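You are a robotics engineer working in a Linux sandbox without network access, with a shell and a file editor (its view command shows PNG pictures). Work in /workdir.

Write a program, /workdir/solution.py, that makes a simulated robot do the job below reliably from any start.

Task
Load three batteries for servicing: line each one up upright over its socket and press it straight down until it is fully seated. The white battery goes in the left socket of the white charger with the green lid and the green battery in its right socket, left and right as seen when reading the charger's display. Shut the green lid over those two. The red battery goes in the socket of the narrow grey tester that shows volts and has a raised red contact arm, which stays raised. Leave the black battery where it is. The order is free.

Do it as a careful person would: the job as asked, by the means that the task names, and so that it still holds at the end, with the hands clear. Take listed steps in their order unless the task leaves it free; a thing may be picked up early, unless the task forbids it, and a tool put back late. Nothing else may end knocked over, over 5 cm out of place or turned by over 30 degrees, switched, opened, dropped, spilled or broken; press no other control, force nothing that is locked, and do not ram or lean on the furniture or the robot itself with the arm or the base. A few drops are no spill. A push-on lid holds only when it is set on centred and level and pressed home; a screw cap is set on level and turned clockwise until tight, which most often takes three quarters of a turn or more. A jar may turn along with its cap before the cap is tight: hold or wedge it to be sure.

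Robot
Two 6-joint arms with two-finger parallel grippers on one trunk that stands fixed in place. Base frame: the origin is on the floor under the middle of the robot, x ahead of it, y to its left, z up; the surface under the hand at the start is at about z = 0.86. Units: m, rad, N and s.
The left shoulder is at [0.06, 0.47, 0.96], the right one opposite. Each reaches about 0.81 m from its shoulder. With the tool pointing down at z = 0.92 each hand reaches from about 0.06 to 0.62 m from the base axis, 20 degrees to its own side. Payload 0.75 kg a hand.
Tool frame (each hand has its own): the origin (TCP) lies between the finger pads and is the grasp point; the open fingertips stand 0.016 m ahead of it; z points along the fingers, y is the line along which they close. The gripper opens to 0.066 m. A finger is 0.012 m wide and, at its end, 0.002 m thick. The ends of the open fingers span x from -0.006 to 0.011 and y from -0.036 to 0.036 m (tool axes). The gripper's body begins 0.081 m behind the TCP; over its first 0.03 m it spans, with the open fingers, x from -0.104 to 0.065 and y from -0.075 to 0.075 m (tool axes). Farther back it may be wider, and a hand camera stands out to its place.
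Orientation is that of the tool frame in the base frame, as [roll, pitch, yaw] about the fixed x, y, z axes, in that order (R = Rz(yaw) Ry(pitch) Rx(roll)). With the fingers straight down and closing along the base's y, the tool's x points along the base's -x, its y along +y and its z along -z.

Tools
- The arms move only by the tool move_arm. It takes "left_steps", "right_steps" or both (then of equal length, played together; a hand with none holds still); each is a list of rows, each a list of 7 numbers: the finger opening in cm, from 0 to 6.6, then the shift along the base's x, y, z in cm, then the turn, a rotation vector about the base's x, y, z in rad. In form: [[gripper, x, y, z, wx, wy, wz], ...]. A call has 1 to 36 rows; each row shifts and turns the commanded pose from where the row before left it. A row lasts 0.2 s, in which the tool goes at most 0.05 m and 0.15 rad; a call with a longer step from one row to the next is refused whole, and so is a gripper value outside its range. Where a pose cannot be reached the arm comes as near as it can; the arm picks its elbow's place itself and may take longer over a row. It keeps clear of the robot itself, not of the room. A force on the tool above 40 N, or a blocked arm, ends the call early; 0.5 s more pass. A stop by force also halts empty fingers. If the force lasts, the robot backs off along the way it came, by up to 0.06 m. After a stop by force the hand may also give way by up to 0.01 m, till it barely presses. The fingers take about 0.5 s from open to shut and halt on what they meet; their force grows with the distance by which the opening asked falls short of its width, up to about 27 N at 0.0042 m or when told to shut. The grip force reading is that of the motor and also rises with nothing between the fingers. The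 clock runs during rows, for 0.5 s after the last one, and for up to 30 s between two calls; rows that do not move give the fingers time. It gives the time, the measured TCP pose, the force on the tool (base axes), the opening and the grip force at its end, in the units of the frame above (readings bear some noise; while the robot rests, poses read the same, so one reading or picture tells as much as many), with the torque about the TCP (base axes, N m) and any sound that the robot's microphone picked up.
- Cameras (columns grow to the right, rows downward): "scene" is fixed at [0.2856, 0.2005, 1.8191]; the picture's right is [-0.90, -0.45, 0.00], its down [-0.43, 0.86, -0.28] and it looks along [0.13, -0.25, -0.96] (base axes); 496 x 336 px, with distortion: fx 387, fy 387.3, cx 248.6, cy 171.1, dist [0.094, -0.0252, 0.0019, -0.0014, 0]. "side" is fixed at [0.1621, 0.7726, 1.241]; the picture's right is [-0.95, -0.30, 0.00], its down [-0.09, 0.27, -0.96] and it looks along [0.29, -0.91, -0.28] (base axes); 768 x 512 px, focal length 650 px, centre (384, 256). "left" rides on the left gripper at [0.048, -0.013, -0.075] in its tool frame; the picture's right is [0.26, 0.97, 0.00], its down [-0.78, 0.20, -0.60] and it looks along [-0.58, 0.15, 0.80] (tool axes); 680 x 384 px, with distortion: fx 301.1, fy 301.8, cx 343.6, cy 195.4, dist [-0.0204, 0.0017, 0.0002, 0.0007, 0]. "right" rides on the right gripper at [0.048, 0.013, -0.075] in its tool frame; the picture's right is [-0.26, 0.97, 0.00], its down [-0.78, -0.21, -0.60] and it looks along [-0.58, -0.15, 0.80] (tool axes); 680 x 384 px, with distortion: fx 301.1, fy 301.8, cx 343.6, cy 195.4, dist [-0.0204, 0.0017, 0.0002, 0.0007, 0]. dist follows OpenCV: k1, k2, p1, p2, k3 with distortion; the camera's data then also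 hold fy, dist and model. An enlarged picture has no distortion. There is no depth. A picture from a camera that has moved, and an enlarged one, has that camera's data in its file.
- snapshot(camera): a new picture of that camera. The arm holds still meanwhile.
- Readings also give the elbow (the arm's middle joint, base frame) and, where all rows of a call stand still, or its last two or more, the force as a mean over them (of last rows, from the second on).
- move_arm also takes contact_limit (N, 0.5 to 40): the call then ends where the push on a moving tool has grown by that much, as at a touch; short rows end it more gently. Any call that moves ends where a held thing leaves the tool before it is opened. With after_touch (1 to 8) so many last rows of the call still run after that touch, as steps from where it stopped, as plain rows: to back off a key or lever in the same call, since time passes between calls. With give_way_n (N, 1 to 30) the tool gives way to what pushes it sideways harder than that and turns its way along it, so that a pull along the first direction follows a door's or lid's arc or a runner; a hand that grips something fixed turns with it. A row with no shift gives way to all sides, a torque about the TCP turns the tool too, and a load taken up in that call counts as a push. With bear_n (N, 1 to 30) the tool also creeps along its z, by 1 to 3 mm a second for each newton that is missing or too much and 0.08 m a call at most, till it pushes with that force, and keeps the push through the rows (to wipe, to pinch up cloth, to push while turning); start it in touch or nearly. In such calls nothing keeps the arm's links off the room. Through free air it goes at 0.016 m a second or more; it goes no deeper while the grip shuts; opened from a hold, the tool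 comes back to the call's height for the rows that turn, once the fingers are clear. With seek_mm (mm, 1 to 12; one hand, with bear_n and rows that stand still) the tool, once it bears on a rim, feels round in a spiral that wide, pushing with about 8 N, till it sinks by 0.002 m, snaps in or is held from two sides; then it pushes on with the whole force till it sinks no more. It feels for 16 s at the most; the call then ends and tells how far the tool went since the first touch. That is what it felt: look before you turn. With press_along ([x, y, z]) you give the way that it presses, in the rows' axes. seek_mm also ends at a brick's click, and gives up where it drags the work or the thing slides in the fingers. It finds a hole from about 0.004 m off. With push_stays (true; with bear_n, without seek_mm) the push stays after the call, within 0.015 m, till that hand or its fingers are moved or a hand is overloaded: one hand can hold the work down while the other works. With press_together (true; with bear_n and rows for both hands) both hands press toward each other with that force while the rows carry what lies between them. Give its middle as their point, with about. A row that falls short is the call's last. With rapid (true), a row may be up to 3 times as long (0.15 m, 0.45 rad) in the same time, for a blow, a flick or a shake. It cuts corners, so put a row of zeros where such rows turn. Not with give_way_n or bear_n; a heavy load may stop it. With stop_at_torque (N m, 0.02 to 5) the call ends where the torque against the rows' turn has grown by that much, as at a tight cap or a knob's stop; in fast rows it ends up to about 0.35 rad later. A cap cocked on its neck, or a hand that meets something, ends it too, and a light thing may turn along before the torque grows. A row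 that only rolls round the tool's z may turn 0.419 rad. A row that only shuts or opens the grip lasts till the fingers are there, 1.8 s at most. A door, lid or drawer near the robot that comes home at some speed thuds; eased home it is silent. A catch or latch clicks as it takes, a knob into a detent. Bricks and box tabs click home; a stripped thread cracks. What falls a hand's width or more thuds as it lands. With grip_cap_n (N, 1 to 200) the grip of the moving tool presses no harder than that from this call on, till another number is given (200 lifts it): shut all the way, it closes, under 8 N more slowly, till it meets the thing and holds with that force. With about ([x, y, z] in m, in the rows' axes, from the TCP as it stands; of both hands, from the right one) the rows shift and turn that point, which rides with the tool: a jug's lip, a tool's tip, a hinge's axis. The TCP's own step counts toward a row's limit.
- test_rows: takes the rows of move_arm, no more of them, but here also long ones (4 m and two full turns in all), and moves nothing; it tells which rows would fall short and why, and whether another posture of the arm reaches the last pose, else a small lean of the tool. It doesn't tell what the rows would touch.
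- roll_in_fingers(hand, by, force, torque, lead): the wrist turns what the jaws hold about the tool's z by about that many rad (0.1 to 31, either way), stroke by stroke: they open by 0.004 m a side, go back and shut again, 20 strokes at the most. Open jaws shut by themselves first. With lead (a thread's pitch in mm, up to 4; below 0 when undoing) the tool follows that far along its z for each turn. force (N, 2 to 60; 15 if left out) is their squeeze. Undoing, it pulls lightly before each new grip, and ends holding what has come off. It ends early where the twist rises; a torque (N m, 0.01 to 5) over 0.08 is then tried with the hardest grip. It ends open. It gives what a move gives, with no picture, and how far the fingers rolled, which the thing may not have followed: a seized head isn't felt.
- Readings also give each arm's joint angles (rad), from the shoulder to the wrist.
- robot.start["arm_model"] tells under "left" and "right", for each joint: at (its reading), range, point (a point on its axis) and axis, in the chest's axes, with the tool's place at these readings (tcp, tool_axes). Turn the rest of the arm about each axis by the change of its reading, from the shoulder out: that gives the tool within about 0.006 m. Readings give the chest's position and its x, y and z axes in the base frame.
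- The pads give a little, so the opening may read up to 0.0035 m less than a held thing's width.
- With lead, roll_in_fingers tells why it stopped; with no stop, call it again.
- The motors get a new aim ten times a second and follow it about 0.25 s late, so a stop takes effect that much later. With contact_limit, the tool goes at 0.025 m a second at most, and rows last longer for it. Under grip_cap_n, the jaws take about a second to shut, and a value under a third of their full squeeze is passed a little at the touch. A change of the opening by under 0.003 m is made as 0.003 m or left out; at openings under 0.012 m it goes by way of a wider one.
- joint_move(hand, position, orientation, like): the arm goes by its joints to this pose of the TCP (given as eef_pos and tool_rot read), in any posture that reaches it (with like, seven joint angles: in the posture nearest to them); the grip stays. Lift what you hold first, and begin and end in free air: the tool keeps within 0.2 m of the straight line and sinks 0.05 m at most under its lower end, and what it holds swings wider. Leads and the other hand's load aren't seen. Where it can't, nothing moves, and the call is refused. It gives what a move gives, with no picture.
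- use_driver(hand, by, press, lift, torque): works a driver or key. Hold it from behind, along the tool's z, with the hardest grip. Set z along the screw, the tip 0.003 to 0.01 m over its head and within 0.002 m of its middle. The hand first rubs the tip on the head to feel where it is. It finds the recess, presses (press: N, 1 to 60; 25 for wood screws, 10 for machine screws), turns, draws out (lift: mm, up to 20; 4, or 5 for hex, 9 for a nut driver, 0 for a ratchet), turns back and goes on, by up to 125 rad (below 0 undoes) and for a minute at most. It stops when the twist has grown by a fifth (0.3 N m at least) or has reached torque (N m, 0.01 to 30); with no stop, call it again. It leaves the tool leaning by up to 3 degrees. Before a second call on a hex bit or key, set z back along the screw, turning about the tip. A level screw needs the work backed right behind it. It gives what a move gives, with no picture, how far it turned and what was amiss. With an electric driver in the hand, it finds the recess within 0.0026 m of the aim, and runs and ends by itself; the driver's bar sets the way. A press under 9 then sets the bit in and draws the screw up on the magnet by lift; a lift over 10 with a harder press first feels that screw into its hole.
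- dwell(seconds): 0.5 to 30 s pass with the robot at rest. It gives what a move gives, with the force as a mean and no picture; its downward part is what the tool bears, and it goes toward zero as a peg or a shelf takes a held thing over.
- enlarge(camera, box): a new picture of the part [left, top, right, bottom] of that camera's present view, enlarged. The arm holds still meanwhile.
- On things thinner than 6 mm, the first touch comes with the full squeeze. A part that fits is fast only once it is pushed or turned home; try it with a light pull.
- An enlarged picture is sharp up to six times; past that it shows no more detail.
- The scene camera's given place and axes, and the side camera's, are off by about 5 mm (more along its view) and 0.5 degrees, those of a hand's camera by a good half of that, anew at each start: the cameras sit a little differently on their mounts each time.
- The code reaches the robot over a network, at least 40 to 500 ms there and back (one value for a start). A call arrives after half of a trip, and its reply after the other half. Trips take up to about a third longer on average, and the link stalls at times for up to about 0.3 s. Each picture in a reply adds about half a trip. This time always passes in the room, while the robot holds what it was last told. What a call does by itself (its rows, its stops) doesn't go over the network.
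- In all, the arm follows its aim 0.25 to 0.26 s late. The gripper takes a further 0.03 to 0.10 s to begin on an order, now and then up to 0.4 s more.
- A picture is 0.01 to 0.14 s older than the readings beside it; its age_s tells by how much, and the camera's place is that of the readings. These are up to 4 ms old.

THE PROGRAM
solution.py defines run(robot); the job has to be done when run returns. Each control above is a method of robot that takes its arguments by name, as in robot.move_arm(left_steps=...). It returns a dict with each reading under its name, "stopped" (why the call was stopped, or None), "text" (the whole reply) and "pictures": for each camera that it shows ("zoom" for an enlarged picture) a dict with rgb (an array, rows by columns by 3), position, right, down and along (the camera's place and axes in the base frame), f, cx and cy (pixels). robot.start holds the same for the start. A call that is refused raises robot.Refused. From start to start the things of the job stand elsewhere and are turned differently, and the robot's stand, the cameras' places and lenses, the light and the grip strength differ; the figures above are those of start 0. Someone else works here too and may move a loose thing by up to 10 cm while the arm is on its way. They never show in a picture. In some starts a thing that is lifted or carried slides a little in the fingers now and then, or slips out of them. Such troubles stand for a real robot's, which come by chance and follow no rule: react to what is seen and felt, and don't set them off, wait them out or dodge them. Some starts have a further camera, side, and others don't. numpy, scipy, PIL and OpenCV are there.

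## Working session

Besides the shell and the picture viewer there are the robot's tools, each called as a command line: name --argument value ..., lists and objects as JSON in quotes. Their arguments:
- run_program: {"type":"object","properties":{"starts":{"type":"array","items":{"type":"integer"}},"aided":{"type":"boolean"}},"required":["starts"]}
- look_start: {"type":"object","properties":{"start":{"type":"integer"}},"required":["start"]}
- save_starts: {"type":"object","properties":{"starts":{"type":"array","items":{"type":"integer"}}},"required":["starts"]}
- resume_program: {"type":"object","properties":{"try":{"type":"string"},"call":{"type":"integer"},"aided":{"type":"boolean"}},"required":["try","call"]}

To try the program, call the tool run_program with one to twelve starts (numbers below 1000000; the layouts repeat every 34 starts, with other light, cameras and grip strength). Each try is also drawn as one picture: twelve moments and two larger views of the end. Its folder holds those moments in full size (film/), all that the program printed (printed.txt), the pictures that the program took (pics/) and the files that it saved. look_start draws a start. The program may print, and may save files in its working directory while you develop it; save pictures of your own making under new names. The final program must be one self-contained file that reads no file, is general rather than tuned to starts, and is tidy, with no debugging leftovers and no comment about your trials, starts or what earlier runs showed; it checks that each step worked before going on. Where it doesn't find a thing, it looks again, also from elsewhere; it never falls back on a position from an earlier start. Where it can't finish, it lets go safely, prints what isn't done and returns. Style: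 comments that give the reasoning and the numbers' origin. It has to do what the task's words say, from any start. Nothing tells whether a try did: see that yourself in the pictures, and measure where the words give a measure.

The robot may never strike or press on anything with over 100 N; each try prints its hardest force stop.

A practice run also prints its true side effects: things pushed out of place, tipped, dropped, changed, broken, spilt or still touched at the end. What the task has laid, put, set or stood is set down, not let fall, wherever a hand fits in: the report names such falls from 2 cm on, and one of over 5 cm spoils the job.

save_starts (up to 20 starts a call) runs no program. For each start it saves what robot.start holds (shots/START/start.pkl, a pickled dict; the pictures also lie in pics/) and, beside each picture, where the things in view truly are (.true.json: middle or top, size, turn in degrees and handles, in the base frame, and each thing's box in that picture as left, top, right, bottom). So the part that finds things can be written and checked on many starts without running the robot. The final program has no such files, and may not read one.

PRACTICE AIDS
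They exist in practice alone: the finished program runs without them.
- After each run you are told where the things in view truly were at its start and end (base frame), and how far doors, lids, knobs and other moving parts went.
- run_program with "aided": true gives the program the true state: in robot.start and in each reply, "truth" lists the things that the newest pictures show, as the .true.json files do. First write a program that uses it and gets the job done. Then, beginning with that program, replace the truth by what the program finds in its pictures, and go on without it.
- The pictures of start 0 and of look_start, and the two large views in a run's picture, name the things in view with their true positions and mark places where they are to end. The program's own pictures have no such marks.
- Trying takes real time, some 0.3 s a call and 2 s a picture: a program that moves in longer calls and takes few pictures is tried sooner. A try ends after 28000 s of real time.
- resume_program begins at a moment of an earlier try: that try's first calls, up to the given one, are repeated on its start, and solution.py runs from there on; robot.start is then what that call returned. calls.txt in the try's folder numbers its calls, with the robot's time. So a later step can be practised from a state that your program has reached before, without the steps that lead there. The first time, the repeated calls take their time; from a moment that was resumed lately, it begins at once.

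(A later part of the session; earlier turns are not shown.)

```bash
cd /workdir; sed -n 520,1020p solution.py
```

```text
def straight(a, b, step):
    """Poses on the straight way from a (left out) to b, at most `step` metres and 3 * step radians apart."""
    swing = turn_of(b.R @ a.R.T)
    count = max(1, int(np.ceil(max(np.linalg.norm(b.p - a.p), np.linalg.norm(swing) / 3) / step)))
    return [Pose(a.p + s * (b.p - a.p), turn(s * swing) @ a.R) for s in np.arange(1, count + 1) / count]


class Hand:
    """One arm. Its joints lie up to 4 degrees off their readings, so every pose here is the read one
    corrected by the joints' `offsets` and by `shift`, which the hand's camera keeps up to date."""

    def __init__(self, robot, readings, name):
        self.robot, self.readings, self.name = robot, readings, name
        side = 1 if name == "left" else -1
        self.shoulder = np.array([0.06, 0.47 * side, 0.96])
        along, right = unit([-0.577, 0.1528 * side, 0.8022]), unit([0.256 * side, 0.9667, 0])
        self.mount = Pose([0.048, -0.013 * side, -0.075], np.c_[right, np.cross(along, right), along])
        # Parked, the hand hangs over the robot's own base, where it hides none of the bench.
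        self.parking = Pose([0.11, 0.2 * side, 1.12], tool_axes(-1.3 * side, 0))
        self.offsets, self.shift = np.zeros(6), np.zeros(3)
        self.mount_found = self.calibrated = False
        self.opening = self.read("finger_gap")
        self.held, self.colour = None, None  # the battery between the fingers: its pose in the tool's frame

    def read(self, key):
        return np.array(self.readings[f"{self.name}_{key}"], float)

    def wrist(self, pose):
        """The way from the shoulder to the wrist, for a pose of the tool."""
        return pose.p - WRIST_TO_TCP * pose.R[:, 2] - self.shoulder

    def levers(self, reading):
        """How far the tool shifts and turns for a radian at each of the six joints."""
        wrist = self.wrist(reading)
        axes = forearm_axes(wrist)
        across, along, tool = axes[:, 1], axes[:, 2], reading.R[:, 2]
        turns = np.array([UP, across, across, along, unit(np.cross(along, tool)), tool])
        pivots = self.shoulder + np.array([0 * UP, 0 * UP, wrist - FOREARM * along, wrist, wrist, wrist])
        return np.hstack([np.cross(turns, reading.p - pivots), turns]).T

    def error(self, reading):
        return self.levers(reading) @ self.offsets + [*self.shift, 0, 0, 0]

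    def reading(self):
        return Pose(self.read("eef_pos"), Rotation.from_euler("xyz", self.read("tool_rot")).as_matrix())

    def as_read(self, pose):
        """What the readings will be when the tool has this pose."""
        return pose.nudged(-self.error(pose), pose.p)

    def as_true(self, reading):
        return reading.nudged(self.error(reading), reading.p)

    def pose(self):
        return self.as_true(self.reading())

    def camera(self):
        return self.pose() @ self.mount

    def correct(self, camera):
        """Take the camera's pose as a picture has shown it. The turn is put down to the joints, and the
        shift to the scene camera, by which all places were found."""
        now, true = self.pose(), camera @ self.mount.inv()
        self.offsets = self.offsets + np.linalg.lstsq(self.levers(self.reading()),
                                                      [0, 0, 0, *turn_of(true.R @ now.R.T)], rcond=0.01)[0]
        self.shift = self.shift + true.p - self.pose().p

    def bearing(self, point):
        return np.arctan2(*(point - self.shoulder)[1::-1])

    def heading(self, pose):
        """Which way the tool faces, counted to within half a turn of the way from the shoulder."""
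        bearing = self.bearing(pose.p)
        x, y, _ = about_z(-bearing) @ pose.R[:, 1]
        return bearing + np.arctan2(-x, y)

    def posture(self, pose):
        """For a pose of the tool: the way from shoulder to wrist, and the wrist's roll, bend and twist."""
        reading = self.as_read(pose)
        wrist = self.wrist(reading)
        M = forearm_axes(wrist).T @ reading.R
        return np.array([*wrist, np.arctan2(M[1, 2], M[0, 2]), np.arccos(np.clip(M[2, 2], -1, 1)),
                         np.arctan2(M[2, 1], -M[2, 0])])

    def swing(self, a, b, step):
        """Like `straight`, for long ways. Here it is the wrist that goes straight, while its joints turn
        evenly, so that the whole way is within reach if its ends are."""
        def poses(count):
            for *wrist, roll, bend, twist in np.linspace(self.posture(a), self.posture(b), count + 1):
                R = forearm_axes(np.array(wrist)) @ about_z(roll) @ about_y(bend) @ about_z(twist)
                yield self.as_true(Pose(self.shoulder + wrist + WRIST_TO_TCP * R[:, 2], R))

        coarse = list(poses(10))
        longest = max(len(straight(*pair, step / 10)) for pair in zip(coarse, coarse[1:]))
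        return [*list(poses(longest))[1:-1], b]

    def raised(self, pose, height):
        """The pose lifted to this height over the bench, and drawn in as far as the arm's reach demands."""
        pose = pose.shifted(max(0, BENCH + height - pose.p[2]) * UP)
        wrist = self.wrist(self.as_read(pose))
        room = np.sqrt(max(0.58 ** 2 - wrist[2] ** 2, 0.01))
        return pose.shifted(wrist * [1, 1, 0] * min(0, room / np.hypot(*wrist[:2]) - 1))

    def strain(self, poses):
        """A cost that grows as the worst of these poses nears the arm's limits: 0.606 m of reach, a
        straight wrist (where the forearm would whirl), and the ends of the wrist's joints."""
        *wrist, roll, bend, twist = np.array([self.posture(pose) for pose in poses]).T
        span = np.linalg.norm(wrist, axis=0)
        nearness = [(span - 0.57) / 0.015, (0.24 - span) / 0.03, (0.45 - bend) / 0.15, (bend - 1.9) / 0.15,
                    (np.abs(roll) - 1.3) / 0.6, (np.abs(twist) - 1.6) / 0.65]
        worst = np.max(nearness, axis=1).clip(0)
        return np.inf if worst.max() > 1.9 else np.sum(worst ** 2)

    def follow(self, poses, still=1):
        """Play rows through these poses, counted from where the hand is; False if it fell short."""
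        poses = [self.as_read(pose) for pose in (self.pose(), *poses)]
        grip = float(np.clip(100 * self.opening, 0, 6.6))
        rows = [[grip, *(100 * (b.p - a.p)).tolist(), *turn_of(b.R @ a.R.T).tolist()]
                for a, b in zip(poses, poses[1:])] + [[grip, 0, 0, 0, 0, 0, 0]] * still
        for first in range(0, len(rows), 36):
            reply = self.robot.move_arm(**{f"{self.name}_steps": rows[first:first + 36]})
            self.readings.update(reply)
            if self.held and self.read("finger_gap") < CELL_RADIUS:
                self.held, self.colour = None, None
                raise Setback(f"the battery has slipped out of the {self.name} hand")
            if reply["stopped"]:
                raise Setback(f"the {self.name} arm was stopped: {reply['stopped']}")
            if any("out of reach" in key for key in reply):
                return False
        return True

    def glide(self, *targets, step=0.01):
        poses = [self.pose(), *targets]
        return self.follow([pose for a, b in zip(poses, poses[1:]) for pose in straight(a, b, step)])

    def settle(self, target, near, step=0.008, tries=6):
        """Go until the readings are within `near` of the target. Friction leaves the joints short of
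        their aim, so what is missing is asked for again."""
        shortfalls = 0
        for left in range(tries, -1, -1):
            now = self.pose()
            if np.all(np.abs(target.p - now.p) <= near) and np.linalg.norm(turn_of(target.R @ now.R.T)) < 0.03:
                return True
            if not left or shortfalls == 2:
                return False
            shortfalls += not self.glide(target, step=step)

    def creep(self, start, target, step=0.006):
        """Follow a line closely and slowly. When the shoulder reverses it sticks for about 25 mm of the
        way, so that the tool would dip by as much in a single move toward the robot."""
        for pose in straight(start, target, step):
            self.glide(pose, step=0.0015)
            self.settle(pose, 0.0035, step=0.002, tries=4)

    def set_fingers(self, opening):
        self.opening = opening
        self.follow([], still=4)

    def look(self):
        return take(self.robot, self.name)

    def fingers(self):
        return placed(finger_shapes(self.read("finger_gap")), self.mount.inv())

    def load(self):
        return placed(battery_shapes(self.colour), self.mount.inv() @ self.held) if self.held else []

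    def find_mount(self, view):
        """The camera sits some 3 mm off its given place, and more along its view; the open fingers show how."""
        fit = track(view, finger_shapes(self.read("finger_gap")), [self.mount.inv()], grid(mm(12, 12, 24), 0.0012),
                    [0.004] * 3 + [0.005] * 3, pivot=self.mount.p)
        if fit.share < 0.6:
            raise Setback(f"the {self.name} camera does not make out its fingers")
        self.mount, self.mount_found = fit.pose.inv(), True


def take(robot, camera, box=None):
    reply = robot.snapshot(camera=camera) if box is None else robot.enlarge(camera=camera, box=[int(n) for n in box])
    return View(reply["pictures"][camera if box is None else "zoom"])


# ----------------------------------------------------------------------------------------------
# Finding things in a picture. `camera` is the camera's pose and `scenery` the shapes of other
# things that are known, both in the base frame.
# ----------------------------------------------------------------------------------------------
FIXED = 1e-4  # the spread of what a fit may not change
MIDDLE = np.array([0.0, 0.0, CELL_LENGTH / 2])  # of a battery, in its own frame


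def find_device(view, camera, shapes, last):
    """Fit a device where it was last seen or, failing that, anywhere in reach with its display more or
    less toward the robot."""
    eye = camera.inv()

    def fit_at(pose):
        fit = refine(view, shapes, pose, pose, (0.01, 0.01, FIXED, FIXED, FIXED, 0.2), reaches=(4, 3, 2, 2))
        return fit._replace(pose=camera @ fit.pose)

    fits = [fit_at(eye @ last)] if last else []
    if not fits or fits[0].share < 0.7:
        guesses = [eye @ Pose([0.5, 0, BENCH] + spot, about_z(yaw))
                   for spot in grid((0.16, 0.32, 0), 0.16) for yaw in np.radians(np.arange(-50, 51, 10))]
        fits += map(fit_at, sweep(view, shapes, guesses, grid((0.08, 0.08, 0), 0.005) @ eye.R.T)[:5])
    return max(fits, key=lambda fit: fit.share * fit.count, default=Fit(None, 0.0, 0))


def find_lid(view, charger):
    """The angle of the lid of a charger at this pose (camera frame). The hinge holds nothing, so the lid is
    open, shut, or propped at 32 degrees on a battery that stands on the rim of its socket."""
    def share(angle):
        return refine(view, lid_shapes(angle), charger, charger, [FIXED] * 6, reaches=(2,),
                      others=placed(charger_shapes(), charger)).share

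    return max((LID_OPEN, 0.0, np.radians(32)), key=share)


def likeness(view, middles, axis, covered):
    """How far the colours round each of these middles are those of a battery along `axis` (camera frame):
    a sleeve of one colour, a steel top, and bench all round except where `covered` by a known thing.
    Gives that (0 to 1), and for each colour how many pixels of the sleeve speak for it."""
    sight = unit(middles)
    side = unit(np.cross(axis, sight))
    front, rise = np.cross(axis, side), np.cross(sight, side)
    facing = -sight @ axis
    slant = np.sqrt(1 - facing ** 2)
    sleeve = [middles + (h - MIDDLE[2]) * axis + CELL_RADIUS * (np.cos(a) * front + np.sin(a) * side)
              for h in mm(4, 13, 22, 31) for a in (-0.95, -0.45, 0, 0.45, 0.95)]
    ring = np.arange(8) * np.pi / 4
    top = [middles + (0.0477 - MIDDLE[2]) * axis + 0.0045 * (np.cos(a) * front + np.sin(a) * side) for a in ring]
    margin = 0.0035
    length = (MIDDLE[2] * slant + CELL_RADIUS * np.abs(facing) + margin)[:, None]
    around = [middles + u * length * rise + v * (CELL_RADIUS + margin) * side
              for u, v in [(-1, 0), (1, 0), *itertools.product((-0.8, -0.3, 0.3, 0.8), (-1, 1))]]
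    sleeve, top, around = np.array(sleeve), np.array(top), np.array(around)
    own = np.array([(view.at(view.labels, sleeve) == k).mean(0) for k in range(len(COLOURS))]).T
    # Half of a coloured sleeve may be white print, and a quarter of the white one black print.
    votes = (own * [1, 3, 3, 1.7]) ** 2
    votes *= own.sum(1, keepdims=True) / (votes.sum(1, keepdims=True) + 1e-9)
    steel = (view.at(view.labels, top) == COLOURS.index("white")).mean(0)
    near = view.at(view.labels, around)
    free = ((near == BARE) | view.at(covered, around) & (near != votes.argmax(1))).mean(0)
    sleeve_area, top_area = 0.036 * 2 * CELL_RADIUS * slant, np.pi * CELL_RADIUS ** 2 * facing.clip(0)
    # The top counts double: it is always lit, while a white sleeve in the shade looks like the bench.
    score = (sleeve_area * own.sum(1) + 2 * top_area * steel) / (sleeve_area + 2 * top_area) * free ** 2
    whole = view.shows(view.pixels(np.vstack([sleeve, top])), 0).all(0)
    # Blur and the error of the fit spoil 3 pixels at either end of the sleeve: from straight above, all of it.
    scale = view.f[0] / np.linalg.norm(middles, axis=1)
    return score * whole, votes * ((0.036 * slant * scale - 6).clip(0) * 2 * CELL_RADIUS * scale)[:, None]


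def capped(view, pose):
    """How surely a lying battery has its cap at the end where this pose (camera frame) has it (0 to 1).
    The cap is grey, and darker than a white sleeve."""
    side = unit(np.cross(pose.R[:, 2], pose.p))
    front = np.cross(pose.R[:, 2], side)
    ring = CELL_RADIUS * np.array([np.cos(a) * front + np.sin(a) * side for a in np.linspace(-0.9, 0.9, 9)])
    foot, cap = (pose(np.outer(heights, UP))[:, None] + ring for heights in mm((2, 4, 6, 8), (39, 41, 43, 45)))
    grey = [np.mean(view.at(view.labels, end) == COLOURS.index("white")) for end in (foot, cap)]
    light = [np.median(view.at(view.rgb, end)) for end in (foot, cap)]
    return grey[1] if grey[0] < grey[1] - 0.3 or light[0] > light[1] else 0.0


class Cell:
    """What looks like a battery at rest: its pose, how much it looks like one (0 to 1), and for each
    colour how many pixels of its sleeve have shown it."""

    def __init__(self, pose, quality, votes):
        self.pose, self.quality, self.votes = pose, quality, votes
        self.doubts = 0  # how often a hand has failed to see or to reach it there

    def belief(self, colour):
        """Seen from straight above a battery shows no sleeve, and may then be of any colour."""
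        return self.quality * 0.4 ** self.doubts * (self.votes[COLOURS.index(colour)] + 10) / (self.votes.sum() + 40)

    def middle(self):
        return self.pose(MIDDLE)

    def stands(self):
        return self.pose.R[2, 2] > 0.7


def find_cells(view, camera, spots, scenery, fallen):
    """The batteries that stand at any of these spots of the bench, or lie there if any may have `fallen`."""
    eye = camera.inv()
    others = placed(scenery, eye)
    covered = view.cover(others)
    spots = spots[view.shows(view.pixels(eye(spots + CELL_RADIUS * UP)), -50)]
    spots = spots[gaps(scenery, spots + CELL_RADIUS * UP) > CELL_RADIUS / 2]
    seeds = []
    for R in [np.eye(3)] + [about_z(a) @ about_y(np.pi / 2) for a in np.arange(16 * fallen) * np.pi / 8]:
        stands = R[2, 2] > 0.5
        middles = eye(spots + (MIDDLE[2] if stands else CELL_RADIUS) * UP)
        middles = middles[stands | (view.at(view.labels, middles) != BARE)]
        scores, _ = likeness(view, middles, eye.R @ R[:, 2], covered)
        middles, scores = middles[scores > 0.3], scores[scores > 0.3]
        seen = cast(others, np.zeros(3), unit(middles))[0] > np.linalg.norm(middles, axis=1)
        seeds += [(score, Pose(middle - eye.R @ R @ MIDDLE, eye.R @ R), stands)
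                  for score, middle in zip(scores[seen], middles[seen])]

    def overlap(a, b):
        return np.linalg.norm(np.cross(a(MIDDLE), unit(b(MIDDLE)))) < 2 * CELL_RADIUS

    tried, found = [], []
    for _, pose, stands in sorted(seeds, key=lambda seed: -seed[0]):
        if any(overlap(pose, other) and pose.R[:, 2] @ other.R[:, 2] > 0.5 for other in tried):
            continue
        tried.append(pose)
        colour = COLOURS[likeness(view, pose(MIDDLE)[None], pose.R[:, 2], covered)[1].argmax()]
        # It may shift along the bench and turn about the vertical; the camera's height is less sure.
        if stands:
            fits = [refine(view, battery_shapes(sleeve), pose, pose, (0.01, 0.01, 0.004, 0.01, 0.01, FIXED), others,
                           (5, 3, 2, 2), MIDDLE) for sleeve in COLOURS]
            fit = max(fits, key=lambda fit: fit.share)
        elif colour != "black":
            fit = track(view, battery_shapes(colour, lying=True), [pose], grid((0, 0.002, 0.016), 0.001) @ pose.R.T,
                        (0.004, 0.01, 0.02, 0.3, 0.01, FIXED), others, MIDDLE)
        else:
            continue  # that one is never handled, and a bend of cord looks much like it
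        score, votes = likeness(view, fit.pose(MIDDLE)[None], fit.pose.R[:, 2], covered)
        score *= 1 if stands else np.sqrt(capped(view, fit.pose))
        # A device's corner looks a little like a battery, but one that would stand partly inside the device.
        if fit.share > 0.35 and fit.share * score[0] > 0.25 and gaps(others, fit.pose(0.012 * UP)) > 0.005:
            found.append((fit.share * score[0], fit.pose, votes[0]))
    return [Cell(camera @ pose, quality, votes) for quality, pose, votes in found
            if not any(overlap(pose, other) for better, other, _ in found if better > quality)]


# ----------------------------------------------------------------------------------------------
# What is on the bench. Places are as the scene camera gives them: all off by the same few
# millimetres, which each hand takes up when its own camera sights a thing.
# ----------------------------------------------------------------------------------------------
SPOTS = [0.5, 0, BENCH] + grid((0.27, 0.62, 0), 0.0025)  # the part of the bench that a hand can reach
Obstacles = collections.namedtuple("Obstacles", "shapes points")  # the known things; points on all things


class Bench:
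    def __init__(self, robot):
        self.robot = robot
        self.places = {"charger": None, "tester": None}
        self.lid = LID_OPEN
        self.cells = []  # the batteries that rest on the bench
        self.seated, self.carried = set(), set()  # the colours of the others
        self.upset = False  # whether anything has gone wrong, so that a battery may have fallen
        self.clutter = self.free = np.zeros((0, 3))  # points in other things, and on the bare bench

    def socket(self, colour):
        """The middle of the floor of the socket that is meant for this battery."""
        device, floor = SOCKETS[colour]
        return self.places[device](floor)

    def shapes(self, device):
        """A device and the batteries seated in it, in its own frame."""
        shapes = charger_shapes() + lid_shapes(self.lid) if device == "charger" else tester_shapes()
        for colour in self.seated:
            if SOCKETS[colour][0] == device:
                shapes += placed(battery_shapes(colour), Pose(SOCKETS[colour][1]))
        return shapes

    def scenery(self, but=None):
        return [shape for device, place in self.places.items() if device != but
                for shape in placed(self.shapes(device), place)]

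    def loose(self, but=None):
        return [shape for colour, cell in self.named().items() if cell is not but
                for shape in placed(battery_shapes(colour), cell.pose)]

    def obstacles(self, but=None):
        """All that a hand must keep clear of, but for one battery or device."""
        things = [placed(self.shapes(device), place) for device, place in self.places.items() if device != but]
        things += [placed(battery_shapes("black"), cell.pose) for cell in self.cells if cell is not but]
        points = np.vstack([self.clutter, *(skin(shapes, 0.005) for shapes in things)])
        return Obstacles([shape for shapes in things for shape in shapes], cKDTree(points))

    def vacant(self, colour):
        """Spots with 5 cm of bare bench all round, those in front of this battery's socket first."""
        spots = self.free[self.obstacles().points.query(self.free)[0] > 0.05]
        return spots[np.argsort(np.linalg.norm(spots - self.socket(colour) + [0.18, 0, 0], axis=1))[:450:15]]

    def named(self):
        """The loose batteries by colour. There is one of each, so the likeliest pairing is taken."""
        colours = [colour for colour in COLOURS if colour not in self.seated | self.carried]
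        beliefs = np.array([[cell.belief(colour) for cell in self.cells] for colour in colours])
        return {colours[i]: self.cells[j] for i, j in zip(*linear_sum_assignment(-np.log(beliefs)))}

    def believed(self, colour):
        cell = self.named().get(colour)
        return cell.belief(colour) if cell else 0.0

    def add(self, cells, earlier=()):
        """Take in batteries just found. What was learnt `earlier` of one in the same place still holds.
        Votes are not summed, since the same view only repeats its own errors."""
        for cell in cells:
            for twin in [*self.cells, *earlier]:
                if np.linalg.norm(twin.middle() - cell.middle()) < 2 * CELL_RADIUS:
                    cell.votes, cell.doubts = np.maximum(cell.votes, twin.votes), twin.doubts
                    if twin in self.cells:
                        self.cells.remove(twin)
                    break
            self.cells.append(cell)

    def survey(self):
        """Look the bench over with the scene camera."""
        view = take(self.robot, "scene")
        for device in self.places:
            self.locate(view, device)
            if device == "tester" or self.lid == LID_OPEN:
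                self.check_sockets(view, device)
        self.count_cells(view)
        self.map_clutter(view)

    def locate(self, view, device):
        fit = find_device(view, view.given, self.shapes(device), self.places[device])
        if device == "charger" and fit.pose:
            lid = find_lid(view, view.given.inv() @ fit.pose)
            if lid != self.lid:
                self.lid = lid
                fit = find_device(view, view.given, self.shapes(device), fit.pose)
        if fit.share < 0.4:
            raise Setback(f"the {device} is not to be seen")
        self.places[device] = fit.pose

    def enlarge(self, view, pixel):
        """The part of the scene camera's view round this pixel, enlarged fourfold."""
        width = view.size // 4
        corner = np.clip(pixel - width / 2, 0, view.size - width)
        return take(self.robot, "scene", [*corner, *(corner + width)])

    def check_sockets(self, view, device):
        """A socket is black inside and out. The cap of a battery in it shows over twice as bright."""
        place = view.given.inv() @ self.places[device]
        zoom = self.enlarge(view, view.pixels(place([0.02, 0, RIM])))
        place, light = zoom.given.inv() @ self.places[device], zoom.rgb.max(2)
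        for colour, (owner, floor) in SOCKETS.items():
            if owner == device:
                socket = zoom.cover([socket_shape(colour).placed(place)])
                battery = placed(battery_shapes(colour), place @ Pose(floor))
                cap, rim = socket & zoom.cover(battery[2:]), socket & ~zoom.cover(battery)
                filled = light[cap].mean() > 1.6 * np.median(light[rim])
                self.seated = self.seated | {colour} if filled else self.seated - {colour}

    def count_cells(self, view):
        """In the whole picture a battery is a speck of six pixels, so parts of it are enlarged fourfold:
        first where batteries were and where specks are, then the rest, until all are found."""
        earlier, self.cells = self.cells, []
        eye, width = view.given.inv(), view.size // 4
        bare = (view.labels == BARE).astype(np.float32)
        specks = (1 - bare) * (cv2.blur(bare, (21, 21)) > 0.8) * ~view.cover(placed(self.scenery(), eye))
        spots = SPOTS[view.shows(view.pixels(eye(SPOTS)), 10)]
        worth = view.at(cv2.blur(bare, (31, 31)) + 300 * specks, eye(spots))
        for cell in earlier:
            worth[np.linalg.norm(spots - cell.middle(), axis=1) < 0.03] += 100
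        for _ in range(10):
            unknown = [colour for colour in COLOURS if colour not in self.seated | self.carried
                       and self.believed(colour) < 0.2]
            heat = np.zeros(bare.shape, np.float32)
            np.add.at(heat, tuple(view.pixels(eye(spots)).astype(int).T[::-1]), worth)
            heat = cv2.boxFilter(heat, -1, tuple(int(n) for n in width - 30), normalize=False,
                                 borderType=cv2.BORDER_CONSTANT)
            if not unknown or heat.max() < 200:
                break
            middle = np.unravel_index(cv2.GaussianBlur(heat, (0, 0), 5).argmax(), heat.shape)
            zoom = self.enlarge(view, np.array(middle[::-1]))
            self.add(find_cells(zoom, zoom.given, SPOTS, self.scenery(), self.upset), earlier)
            worth[zoom.shows(zoom.pixels(zoom.given.inv()(spots)), 35)] = 0

    def map_clutter(self, view):
        """One picture tells no heights. So whatever isn't bench or a known thing counts as high as the
        picture allows: up to 0.15 m, or 0.035 m if it is under 3.5 cm wide (cords, pens)."""
        eye, tone = view.given.inv(), cv2.blur(view.tones, (3, 3))
        wood = np.all(np.abs(tone[..., 1:]) < 0.12 * tone[..., :1], axis=2) & (tone[..., 0] > 0.6)
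        _, parts, stats, _ = cv2.connectedComponentsWithStats(opened(wood, 7).astype(np.uint8))
        rows, columns = np.nonzero((parts > 0) & (stats[parts, cv2.CC_STAT_AREA] > 0.01 * wood.size))
        top = np.zeros(wood.shape, np.uint8)
        if len(rows):
            cv2.fillConvexPoly(top, cv2.convexHull(np.c_[columns, rows].astype(np.int32)), 1)
        known = view.cover(placed(self.scenery() + self.loose(), eye))
        known = cv2.dilate(known.astype(np.uint8), np.ones((7, 7))) > 0
        other = opened((view.labels != BARE) & ~known, 2)
        feet = [0.55, 0, BENCH] + grid((0.4, 0.75, 0), 0.01)
        feet = feet[view.shows(view.pixels(eye(feet))) & (view.at(cv2.erode(top, np.ones((17, 17))), eye(feet)) > 0)]
        heights = np.arange(0.005, 0.15, 0.01)
        points = feet + np.outer(heights, UP)[:, None]
        wide = opened(other, int(0.035 * view.f[0] / (view.given.p[2] - BENCH)))
        solid = np.where(heights[:, None] < 0.04, view.at(other, eye(points)), view.at(wide, eye(points)))
        self.clutter = points[np.logical_and.accumulate(solid)]
        self.free = feet[view.at(opened(wood, 25) & (cv2.erode(top, np.ones((35, 35))) > 0), eye(feet))]


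def opened(mask, width):
    """The mask without what is narrower than so many pixels."""
    disc = cv2.getStructuringElement(cv2.MORPH_ELLIPSE, (width, width))
    return cv2.morphologyEx(mask.astype(np.uint8), cv2.MORPH_OPEN, disc) > 0


# ----------------------------------------------------------------------------------------------
# Planning. The charger is too far off for an upright hand, so a battery is gripped with the tool
# leaning, and keeps that lean until it is in its socket. It is round, so the heading is free at
# either end. `place` is a battery's pose on the bench or in a socket, with the hand on its -x side,
# and `held` its pose in the tool's frame. Costs only rank the choices: about 1 is a mild drawback,
```

```bash
cd /workdir; sed -n 1020,1500p solution.py
```

```text
# and `held` its pose in the tool's frame. Costs only rank the choices: about 1 is a mild drawback,
# 10 and more a detour or a tight squeeze.
# ----------------------------------------------------------------------------------------------
PAD = mm(2, 0, 8)  # the middle of the pads, in the tool's frame
TIP = mm(2, 0, 15)  # as far in as a lying battery gets before the fingertips meet the bench
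GRIP_HEIGHT = 0.043  # over the foot: the fingertips then stay 8 mm over the rim of the socket
MOST_LEAN = np.radians(57)  # beyond this the camera loses sight of the socket
ROOMY, TIGHT, WIDEST = 0.036, 0.024, 0.066  # openings that leave 11, 5 and (endwise) 8 mm a side
HAND_POINTS = skin(finger_shapes(ROOMY) + wrist_shapes(), 0.014)
WRIST_CORNERS = np.vstack([shape.corners for shape in wrist_shapes()])
Grip = collections.namedtuple("Grip", "held opening width", defaults=(ROOMY, 2 * CELL_RADIUS))


@functools.cache
def finger_points(gap):
    """Points along the edges and across the faces of both fingers' wedges and roots."""
    return np.vstack([spaced(a, b, 0.005) for shape in finger_shapes(gap) if not isinstance(shape, Rod)
                      for a, b in itertools.combinations(shape.corners, 2)])


def grip_at(lean, pinch=PAD, spin=0.0, height=GRIP_HEIGHT):
    """`held` for a tool that leans so far from the battery's axis, and is spun so far about its own."""
    R = tool_axes(0, lean) @ about_z(spin)
    return Pose(height * UP - R @ pinch, R).inv()


def lean_of(held):
    return np.arctan2(-held.R[0, 2], -held.R[2, 2])


def lying_grips():
    """The grips for a lying battery, each with a cost for the detours that it takes. The best goes straight
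    into the socket, the next stand it on the bench, and the rest only lay it somewhere better."""
    for lean, spin, height, opening in itertools.product(np.radians(np.arange(45, 136, 10)), (0, np.pi),
                                                         (GRIP_HEIGHT, 0.025, 0.007), (ROOMY, TIGHT)):
        detour = 12 if lean > MOST_LEAN or height < 0.02 else 5 if spin or height < GRIP_HEIGHT else 0
        yield detour + 3 * (opening == TIGHT), Grip(grip_at(lean, TIP, spin, height), opening)
    # Close beside something there is no room for a finger, so it is taken by its ends.
    for roll, spin in itertools.product(np.radians(np.arange(-40, 41, 10)), (-np.pi / 2, np.pi / 2)):
        yield 15, Grip(grip_at(np.pi / 2, TIP, spin, MIDDLE[2]) @ Pose(R=about_z(roll)), WIDEST, CELL_LENGTH)


def to_battery(place, held):
    """The tool's stations on its way to grip a battery. From each the camera, which rides behind the
    fingers and looks ahead, has all of the battery in view."""
    return [place @ held.inv() @ Pose(offset) for offset in mm((20, 0, -80), (7, 0, -28), (0, 0, 0))]


def to_socket(place, held):
    """The tool's stations on its way to a socket: the foot passes 8 mm over the rim, then goes straight down."""
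    return [place @ Pose(offset) @ held.inv() for offset in mm((-60, 0, 40), (-25, 0, 34), (0, 0, 30), (0, 0, 0))]


def crowding(obstacles, poses, margin=0.025, points=HAND_POINTS):
    """A cost that grows as the hand comes within `margin` of anything, in the worst of these poses."""
    distances, _ = obstacles.points.query([pose(points) for pose in poses], distance_upper_bound=margin)
    nearness = (1 - distances / margin).clip(0)
    return 2 * np.max(np.sum(nearness ** 2, axis=1)) + 8 * nearness.max() ** 3


def effort(hand, obstacles, place, grip, stations=to_battery):
    """The cost of a way in; infinite if the arm doesn't reach or the hand would touch something."""
    poses = stations(place, grip.held)
    cost, heading = hand.strain(poses), hand.heading(poses[-1])
    # The fingers need room on their way in, and to shut: their roots pass over what stands behind the grip.
    fingers = np.vstack([poses[-2](finger_points(grip.opening)), poses[-1](finger_points(grip.opening)),
                         poses[-1](finger_points(grip.width))])
    # The wrist keeps 12 mm off the bench; with the tool no flatter than 65 degrees the forearm stays high.
    lowest = min(poses[-1](WRIST_CORNERS)[:, 2].min() - 0.012, fingers[:, 2].min() + 0.003)
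    if not np.isfinite(cost) or lowest < BENCH or -poses[-1].R[2, 2] < np.cos(np.radians(65)):
        return np.inf
    room = gaps(obstacles.shapes, fingers).min()
    if room < 0.002:
        return np.inf
    # The hand would rather face away from its shoulder and from the robot, and have a free sight.
    points = np.vstack([HAND_POINTS, np.linspace(hand.mount.p, grip.held(0.02 * UP), 12)[:8]])
    return (cost + 0.3 * (heading - hand.bearing(place.p)) ** 2 + 0.1 * heading ** 2
            + crowding(obstacles, poses, points=points) + 3000 * max(0, 0.006 - room))


def cheapest(options):
    """Of tuples that begin with a cost."""
    return min(options, key=lambda option: option[0], default=(np.inf, None))


def best_upright(hand, obstacles, foot, grip, stations=to_battery):
    """The cost and place of the best way for this hand to face a battery that stands at `foot`."""
    places = [Pose(foot, about_z(hand.bearing(foot) + off)) for off in np.radians(np.arange(-100, 101, 10))]
    return cheapest((effort(hand, obstacles, place, grip, stations), place) for place in places)


def plan_pick(bench, hands, colour, cell):
    """The hand, place and grip with which to pick this battery up. A grip that won't do for the socket
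    comes last: the battery then has to be put down and gripped anew."""
    obstacles, options = bench.obstacles(but=cell), []
    for hand in hands:
        if cell.stands():
            for lean in np.radians(np.arange(15, 56, 5)):
                put, _ = best_upright(hand, obstacles, bench.socket(colour), Grip(grip_at(lean)), to_socket)
                get, place = best_upright(hand, obstacles, cell.pose.p, Grip(grip_at(lean)))
                # The more the tool leans, the less the camera sees of the socket.
                view = 4 * lean ** 2 + 60 * max(0, lean - np.pi / 4)
                options.append((get + view + (put if np.isfinite(put) else 60), hand, place, Grip(grip_at(lean))))
        else:
            options += [(detour + effort(hand, obstacles, cell.pose, grip), hand, cell.pose, grip)
                        for detour, grip in lying_grips()]
    cost, *plan = cheapest(options)
    if not np.isfinite(cost):
        cell.doubts += 1  # it may be something else, so that looking on will find the real one
        raise Setback(f"no hand reaches the {colour} battery")
    return plan


def plan_rest(bench, hand):
    """A free place on the bench for the held battery. It is stood up if the grip allows; else it is laid
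    so that it can be gripped for standing it up."""
    obstacles, spots, grip = bench.obstacles(), bench.vacant(hand.colour), Grip(hand.held)
    cost, place = cheapest(best_upright(hand, obstacles, spot, grip) for spot in spots)
    if cost > 20:
        raising = Grip(grip_at(np.radians(55), TIP))
        # Of a lying battery's turns about its own axis, the one that has the tool over it.
        roll = about_z(np.arctan2(-hand.held.R[2, 1], hand.held.R[2, 0]))
        places = [Pose(spot + CELL_RADIUS * UP, about_z(a) @ about_y(np.pi / 2)) @ Pose(-MIDDLE)
                  for spot in spots for a in np.radians(np.arange(0, 360, 15))]
        laid = [(effort(hand, obstacles, p @ Pose(R=roll), grip) + effort(hand, obstacles, p, raising) + 10,
                 p @ Pose(R=roll)) for p in places]
        cost, place = cheapest([(cost, place), *laid])
    if not np.isfinite(cost):
        raise Setback(f"there is no free spot for the {hand.colour} battery")
    return place


def route(hand, obstacles, target):
    """The poses over the hand and over its target between which it crosses: no higher than it takes to
    pass everything with room to spare."""
    points = np.vstack([HAND_POINTS, hand.held(np.outer(mm(0, 24, 48), UP))]) if hand.held else HAND_POINTS
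    options = []
    for height in np.arange(0.11, 0.28, 0.02):
        corners = [hand.raised(pose, height) for pose in (hand.pose(), target)]
        across = hand.swing(*corners, 0.03)
        lowest = min(pose(points)[:, 2].min() for pose in across) - BENCH
        # 55 mm clears a standing battery, even one that no camera has seen.
        cost = crowding(obstacles, across, 0.045, points) + 10 * height + 300 * max(0, 0.055 - lowest)
        options.append((cost, corners))
    return cheapest(options)[1]


# The lid is so light that it slams as soon as it is tipped past the vertical. So the open hand takes
# its side edge between the fingers, askew: the rear finger tips it, and the front one bears it down.
# The way of the front fingertip, from the hinge in the charger's axes, for a hand coming from the right:
LID_WAY = mm((-8, 9, 36),  # 12 mm before the open lid; the rear fingertip is 10 mm in behind its edge
             (-30, 13, 36),  # the lid tips over and leans on the front finger
             (-54, 4, 36),
             (-65, -10, 22),  # the rear finger is out of the lid's way again
             (-73, -10, 6),  # from here on 18 mm under the tab's edge, which would wedge on a finger
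             (-77, -10, -7),  # that did not follow its arc
             (-79, -10, -19))


def lid_poses(charger, heading, lean):
    """The tool's poses for shutting the lid: a place to look from, the way of the lid, and the way out."""
    side, R = np.sign(heading), tool_axes(heading, lean)
    tips = HINGE + LID_WAY * [1, side, 1]
    back = about_z(heading) @ [-1, 0, 0]
    tips = [tips[0] + 0.07 * back + 0.02 * UP, tips[0] + 0.035 * back, *tips, tips[-1] + 0.02 * back]
    return [charger @ Pose(tip - R @ mm(2, 34 * side, 20), R) for tip in tips]


def plan_lid(bench, hands):
    obstacles, options = bench.obstacles(but="charger"), []
    for hand, heading, lean in itertools.product(hands, np.radians([-48, -42, -36, 36, 42, 48]),
                                                 np.radians(np.arange(40, 66, 5))):
        poses = lid_poses(bench.places["charger"], heading, lean)
        options.append((hand.strain(poses) + crowding(obstacles, poses) + 30 * (abs(heading) - np.radians(42)) ** 2
                        + 10 * (lean - np.radians(50)) ** 2, hand, poses))
    cost, *plan = cheapest(options)
    if not np.isfinite(cost):
        raise Setback("no hand reaches the lid")
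    return plan


# ----------------------------------------------------------------------------------------------
# The job
# ----------------------------------------------------------------------------------------------
class Job:
    def __init__(self, robot):
        readings = dict(robot.start)
        self.hands = [Hand(robot, readings, name) for name in ("left", "right")]
        self.robot, self.bench = robot, Bench(robot)
        self.tries, self.finished = collections.Counter(), False

    # Seeing from a hand ---------------------------------------------------------------------------

    def sight(self, hand, view, device, spread, angle):
        """Correct the hand's pose by a device in its picture, if that shows within about `spread` metres
        and `angle` radians of where it should."""
        bench, eye = self.bench, hand.camera().inv()
        expected, pivot = eye @ bench.places[device], bench.places[device].inv()(hand.pose().p)
        others = placed(bench.scenery(but=device) + bench.loose(), eye) + hand.fingers() + hand.load()
        # A hand that is turned off its reading sees everything shifted, and rolled about the line of sight.
        guesses = [expected.nudged(np.r_[0, 0, 0, unit(expected.p) * roll], expected.p)
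                   for roll in angle * np.array([0, -1, 1, -2, 2])]
        radius = 2 * (spread + angle * np.linalg.norm(expected.p))
        shifts = grid((radius, radius, 2 * spread), radius / 12)
        fit = track(view, bench.shapes(device), guesses, shifts, [spread] * 3 + [angle] * 3, others, pivot)
        if fit.share < 0.45 or fit.count < 25:
            raise Setback(f"the {device} is not where it was")
        hand.correct(bench.places[device] @ fit.pose.inv())

    def view_from_above(self, hand, spot):
        """A picture from 0.21 m up that has the spot between the open fingers."""
        heading = 0.6 * hand.bearing(spot)
        poses = [Pose(spot + about_z(heading) @ [-back, 0, 0.21], tool_axes(heading, lean))
                 for back, lean in ((0.135, 0.26), (0.17, 0.4), (0.21, 0.55))]
        self.travel(hand, next((pose for pose in poses if hand.strain([pose]) < 1), poses[-1]))
        return hand.look()

    def calibrate(self, hand, device):
        """Find the camera's place on the hand, and by how much the hand's readings are off."""
        if not hand.calibrated:
            view = self.view_from_above(hand, self.bench.places[device].p)
            if not hand.mount_found:
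                hand.find_mount(view)
            self.sight(hand, view, device, 0.008, 0.05)
            hand.calibrated = True

    def sight_battery(self, hand, colour, cell, spread, vote=False):
        """Correct the hand's position by the battery that it is about to grip, and check its colour."""
        view, camera = hand.look(), hand.camera()
        eye = camera.inv()
        others = placed(self.bench.scenery() + self.bench.loose(but=cell), eye) + hand.fingers()
        shifts, sigma = grid([2.5 * spread] * 3, spread / 3), [spread] * 3 + [0.015, 0.015, FIXED]
        fit = track(view, battery_shapes(colour, shaded=True), [eye @ cell.pose], shifts, sigma, others, MIDDLE, 1.0)
        gap = cell.middle() - (camera @ fit.pose)(MIDDLE)
        # A calibrated hand is good to 8 mm. Beyond that the battery is taken to have been moved, unless
        # the scene camera has since shown that it has not.
        if fit.share < 0.4 or fit.count < 15 or np.linalg.norm(gap) > 0.012 and not cell.doubts:
            cell.doubts += 1
            raise Setback(f"the {colour} battery is not where it was")
        if vote:
            _, votes = likeness(view, fit.pose(MIDDLE)[None], fit.pose.R[:, 2], view.cover(others))
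            cell.votes = np.maximum(cell.votes, votes[0])
            if COLOURS[cell.votes.argmax()] != colour:
                raise Setback(f"what was taken for the {colour} battery is of another colour")
        hand.shift = hand.shift + gap

    def sight_load(self, hand, view):
        """Measure how the battery lies in the fingers. It can only slide and pivot between the pads."""
        tool = hand.mount.inv()
        others = placed(self.bench.scenery(), hand.camera().inv()) + hand.fingers()
        guesses = [tool @ hand.held.nudged([0, 0, 0, 0, pitch, 0], PAD) for pitch in (0, -0.1, 0.1, -0.25, 0.25)]
        fit = track(view, battery_shapes(hand.colour, shaded=True), guesses, grid((0.01, 0, 0.01), 0.001) @ tool.R.T,
                    (0.002, 0.001, 0.004, 0.015, 0.03, FIXED), others, hand.held.inv()(PAD) * UP, swell=1.5)
        if fit.share > 0.4 and fit.count >= 15:
            hand.held = hand.mount @ fit.pose

    def foot_height(self, hand):
        """How far down the battery has got after a push, in which the fingers may have slid along it.
        Edges behind it can pass for its top, so it is sought elsewhere only if that isn't where it was."""
        view, pose = hand.look(), hand.mount.inv() @ hand.held
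        *body, top = battery_shapes(hand.colour, shaded=True)
        others = hand.fingers() + placed(body, pose)
        if refine(view, [top], pose, pose, [0.001] * 3 + [FIXED] * 3, others, (5, 3, 2)).share < 0.55:
            self.sight_load(hand, view)
        return (hand.pose() @ hand.held).p[2]

    # Moving ---------------------------------------------------------------------------------------

    def travel(self, hand, target):
        """Up, across over everything on the bench, and down."""
        above, beyond = route(hand, self.bench.obstacles(), target)
        # Friction can leave a rising hand 3 cm short, so the height is checked before it moves across.
        hand.settle(above, (0.02, 0.02, 0.01), step=0.015)
        hand.glide(*hand.swing(hand.pose(), beyond, 0.025 if hand.held else 0.04), step=0.045)
        if len(straight(hand.pose(), beyond, 0.06)) > 1:
            raise Setback(f"the {hand.name} hand has not got across")
        hand.settle(target, 0.006, step=0.012)

    def retire(self, but=None):
        """Take both hands up and out of the scene camera's way."""
        for hand in self.hands:
            if hand is not but and np.linalg.norm(hand.pose().p - hand.parking.p) > 0.05:
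                hand.settle(hand.raised(hand.pose(), 0.13), (0.02, 0.02, 0.01), step=0.015)
                hand.opening = 0 if hand.held else WIDEST
                above = hand.raised(hand.pose(), 0.2)
                hand.glide(above, *hand.swing(above, hand.parking, 0.04), step=0.045)

    # Steps ----------------------------------------------------------------------------------------

    def search(self, colour):
        """Look with the hands' cameras for a battery that the scene camera doesn't show for certain.
        Each picture has a free sight of the 11 cm of bench before its spot."""
        bench, cell = self.bench, self.bench.named().get(colour)
        spots = [np.array([x, y, BENCH]) for x in (0.41, 0.52, 0.63) for y in np.arange(-0.4, 0.41, 0.2)]
        spots.sort(key=lambda spot: np.linalg.norm(spot - bench.socket(colour)))
        if cell and cell.doubts < 3:
            spots.insert(0, np.array([cell.pose.p[0] + 0.03, cell.pose.p[1], BENCH]))
        for spot in spots:
            hand = self.hands[int(spot[1] < 0)]
            self.retire(but=hand)
            self.calibrate(hand, "tester" if hand.name == "left" else "charger")
            view, camera = self.view_from_above(hand, spot), hand.camera()
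            bench.add(find_cells(view, camera, SPOTS, bench.scenery() + placed(hand.fingers(), camera), True))
            if bench.believed(colour) > 0.15:
                break
        self.retire()

    def pick(self, hand, colour, cell, place, grip):
        """Close in on the battery, looking at each station, then grip it and lift it."""
        first, second, goal = to_battery(place, grip.held)
        hand.opening = grip.opening
        self.travel(hand, first)
        self.sight_battery(hand, colour, cell, 0.008, vote=True)
        for pose, near in ((second, 0.003), (goal, 0.0015)):
            hand.settle(pose, (near, near, 0.004))
            self.sight_battery(hand, colour, cell, 0.003)
        hand.settle(goal, (0.0015, 0.0015, 0.0025))
        if not hand.settle(goal, (0.0025, 0.0025, 0.0035)):
            raise Setback(f"the hand does not get to the {colour} battery")
        hand.set_fingers(0)
        # The pads give, so that the gap reads 2 mm less than the battery's width.
        if abs(hand.read("finger_gap") - (grip.width - 0.002)) > 0.0035:
            hand.set_fingers(grip.opening)
            raise Setback(f"the fingers missed the {colour} battery")
        # The jaws have centred it and laid it along their pads; what the hand was off otherwise remains.
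        off = hand.pose().inv() @ goal
        hand.held = grip.held.nudged([*(off(PAD) - PAD) * [1, 0, 1], 0, turn_of(off.R)[1], 0], PAD)
        hand.colour = colour
        self.bench.cells.remove(cell)
        hand.settle(hand.pose().shifted(0.05 * UP), (0.01, 0.01, 0.012))
        self.sight_load(hand, hand.look())

    def lower(self, hand, goal, beyond):
        """Lower the hand toward its goal in steps of 3 mm until it presses, then ease off again. The force
        reading is mostly friction, so the push counts from its value at the last free step: 5 N at the
        goal, 9 N above it. Gives how far above the goal the hand has stopped; it goes `beyond` it at most."""
        free, owed = 12.0, 0.0
        for _ in range(50):
            before = hand.pose().p[2]
            hand.glide(Pose([*goal.p[:2], before - 0.003], goal.R), step=0.04)
            sunk, push = before - hand.pose().p[2], hand.read("contact_force")[2]
            height = hand.pose().p[2] - goal.p[2]
            free, owed = (max(push, 3), 0.0) if sunk > 0.002 else (free, owed + 0.003 - sunk)
            if owed > 0.005 and push > min(free + (5 if height < 0.002 else 9), 28) or height < -beyond:
                break
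        hand.glide(hand.pose().shifted(min(owed, 0.015) * UP), step=0.04)
        return height

    def let_go(self, hand, way_out):
        """Open by 11 mm a side, which keeps the fingers off a neighbour, and rise before drawing back."""
        hand.held, hand.colour = None, None
        hand.set_fingers(hand.read("finger_gap") + 0.022)
        hand.settle(hand.pose().shifted(0.02 * UP), (0.01, 0.01, 0.008))
        hand.glide(*way_out)

    def insert(self, hand):
        """Line the held battery up over its socket and press it straight down onto the floor."""
        colour, device, socket = hand.colour, SOCKETS[hand.colour][0], self.bench.socket(hand.colour)
        cost, place = best_upright(hand, self.bench.obstacles(), socket, Grip(hand.held), to_socket)
        if not (np.isfinite(cost) and 0 < lean_of(hand.held) < MOST_LEAN):
            return self.put_down(hand)
        self.calibrate(hand, device)

        def station(k, aside=(0, 0, 0)):
            return to_socket(place @ Pose(aside), hand.held)[k]

        def look(spread, angle):
            view = hand.look()
            self.sight(hand, view, device, spread, angle)
            self.sight_load(hand, view)

        self.travel(hand, station(0))
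        look(0.005, 0.02)
        hand.settle(station(1), 0.003)
        look(0.002, 0.01)
        # The camera judges distance worst, so after a landing on the rim, nearer and farther come first.
        for aside in mm((0, 0, 0), (0, 0, 0), (-2.5, 0, 0), (2.5, 0, 0), (0, -2, 0), (0, 2, 0)):
            hand.settle(station(2, aside), (0.0015, 0.0015, 0.004))
            look(0.001, 0.005)
            hand.settle(station(2, aside), (0.001, 0.001, 0.004))
            # The rim would stop it 22 mm over the floor, so anything under about half of that is inside.
            if self.lower(hand, station(3, aside), 0.008) < 0.012 and self.foot_height(hand) < socket[2] + 0.004:
                self.bench.seated.add(colour)
                return self.let_go(hand, [station(1), station(0)])
            hand.settle(Pose([*hand.pose().p[:2], station(2).p[2]], hand.pose().R), (0.01, 0.01, 0.004))
        raise Setback(f"the {colour} battery does not go into its socket")

    def put_down(self, hand):
        """Set the held battery down on a free part of the bench."""
        place = plan_rest(self.bench, hand)
        self.travel(hand, to_battery(place, hand.held)[-1].shifted(0.03 * UP))
        self.sight_load(hand, hand.look())
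        first, _, goal = to_battery(place, hand.held)
        # With no landmark in sight the height is good to a centimetre only, so the bench is felt for.
        hand.settle(goal.shifted(0.02 * UP), 0.004)
        self.lower(hand, goal, 0.02)
        self.bench.add([Cell(place, 1.0, 1000.0 * (np.array(COLOURS) == hand.colour))])
        self.let_go(hand, [first])

    def fetch(self, colour):
        """Pick this battery up, and give the hand that holds it. One seen from straight above is believed
        at about 0.15, and at 0.4 of that for each time that a hand has failed to see it."""
        if self.bench.believed(colour) < 0.1:
            self.search(colour)
        if self.bench.believed(colour) < 0.02:
            raise Setback(f"the {colour} battery is not to be seen")
        cell = self.bench.named()[colour]
        hand, place, grip = plan_pick(self.bench, self.hands, colour, cell)
        self.calibrate(hand, SOCKETS[colour][0])
        self.pick(hand, colour, cell, place, grip)
        return hand

    def shut_lid(self):
        hand, poses = plan_lid(self.bench, self.hands)
        self.calibrate(hand, "charger")
        self.travel(hand, poses[0])
        self.sight(hand, hand.look(), "charger", 0.005, 0.02)
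        hand.settle(poses[1], 0.003)
        self.sight(hand, hand.look(), "charger", 0.002, 0.01)
        hand.settle(poses[1], 0.003)
        for start, target in zip(poses[1:], poses[2:]):
            hand.creep(start, target)

    def undone(self):
        return [colour for colour in SOCKETS if colour not in self.bench.seated] + (["lid"] if self.bench.lid else [])

    def possible(self, step):
        if step == "lid":
            return {"white", "green"} <= self.bench.seated and self.bench.lid == LID_OPEN
        return step == "red" or self.bench.lid == LID_OPEN

    def play_round(self):
        """Survey the bench and do one step, the one tried least often. So whatever has been moved or
        dropped is found again, and each step is checked by the next round."""
        self.retire()
        self.bench.carried = {hand.colour for hand in self.hands if hand.held}
        self.bench.survey()
        holder = next((hand for hand in self.hands if hand.held), None)
        steps = [step for step in self.undone() if self.possible(step) and self.tries[step] < 8]
        if not steps and not holder:
            self.finished = True
            return
        step = holder.colour if holder else min(steps, key=lambda step: self.tries[step])
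        self.tries[step] += 1
        if step == "lid":
            self.shut_lid()
        elif holder and self.tries[step] % 3 == 0:
            self.put_down(holder)  # this grip has had its chances
        else:
            self.insert(holder or self.fetch(step))

    def attempt(self, action, *arguments):
        """After a setback nothing is taken for granted: batteries may lie, and the hands sight anew."""
        try:
            action(*arguments)
        except (Setback, self.robot.Refused) as reason:
            print(f"Setback: {reason}.")
            self.bench.upset = True
            for hand in self.hands:
                hand.calibrated = False

    def run(self):
        # Five rounds do the job if nothing goes wrong, and a fallen battery costs up to three more.
        for _ in range(30):
            if not self.finished:
                self.attempt(self.play_round)
        for hand in self.hands:
            if hand.held:
                self.attempt(self.put_down, hand)
        self.attempt(self.retire)
        for step in self.undone():
            print("Not done:", "the lid is not shut." if step == "lid" else f"the {step} battery is not loaded.")


def run(robot):
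    Job(robot).run()
```

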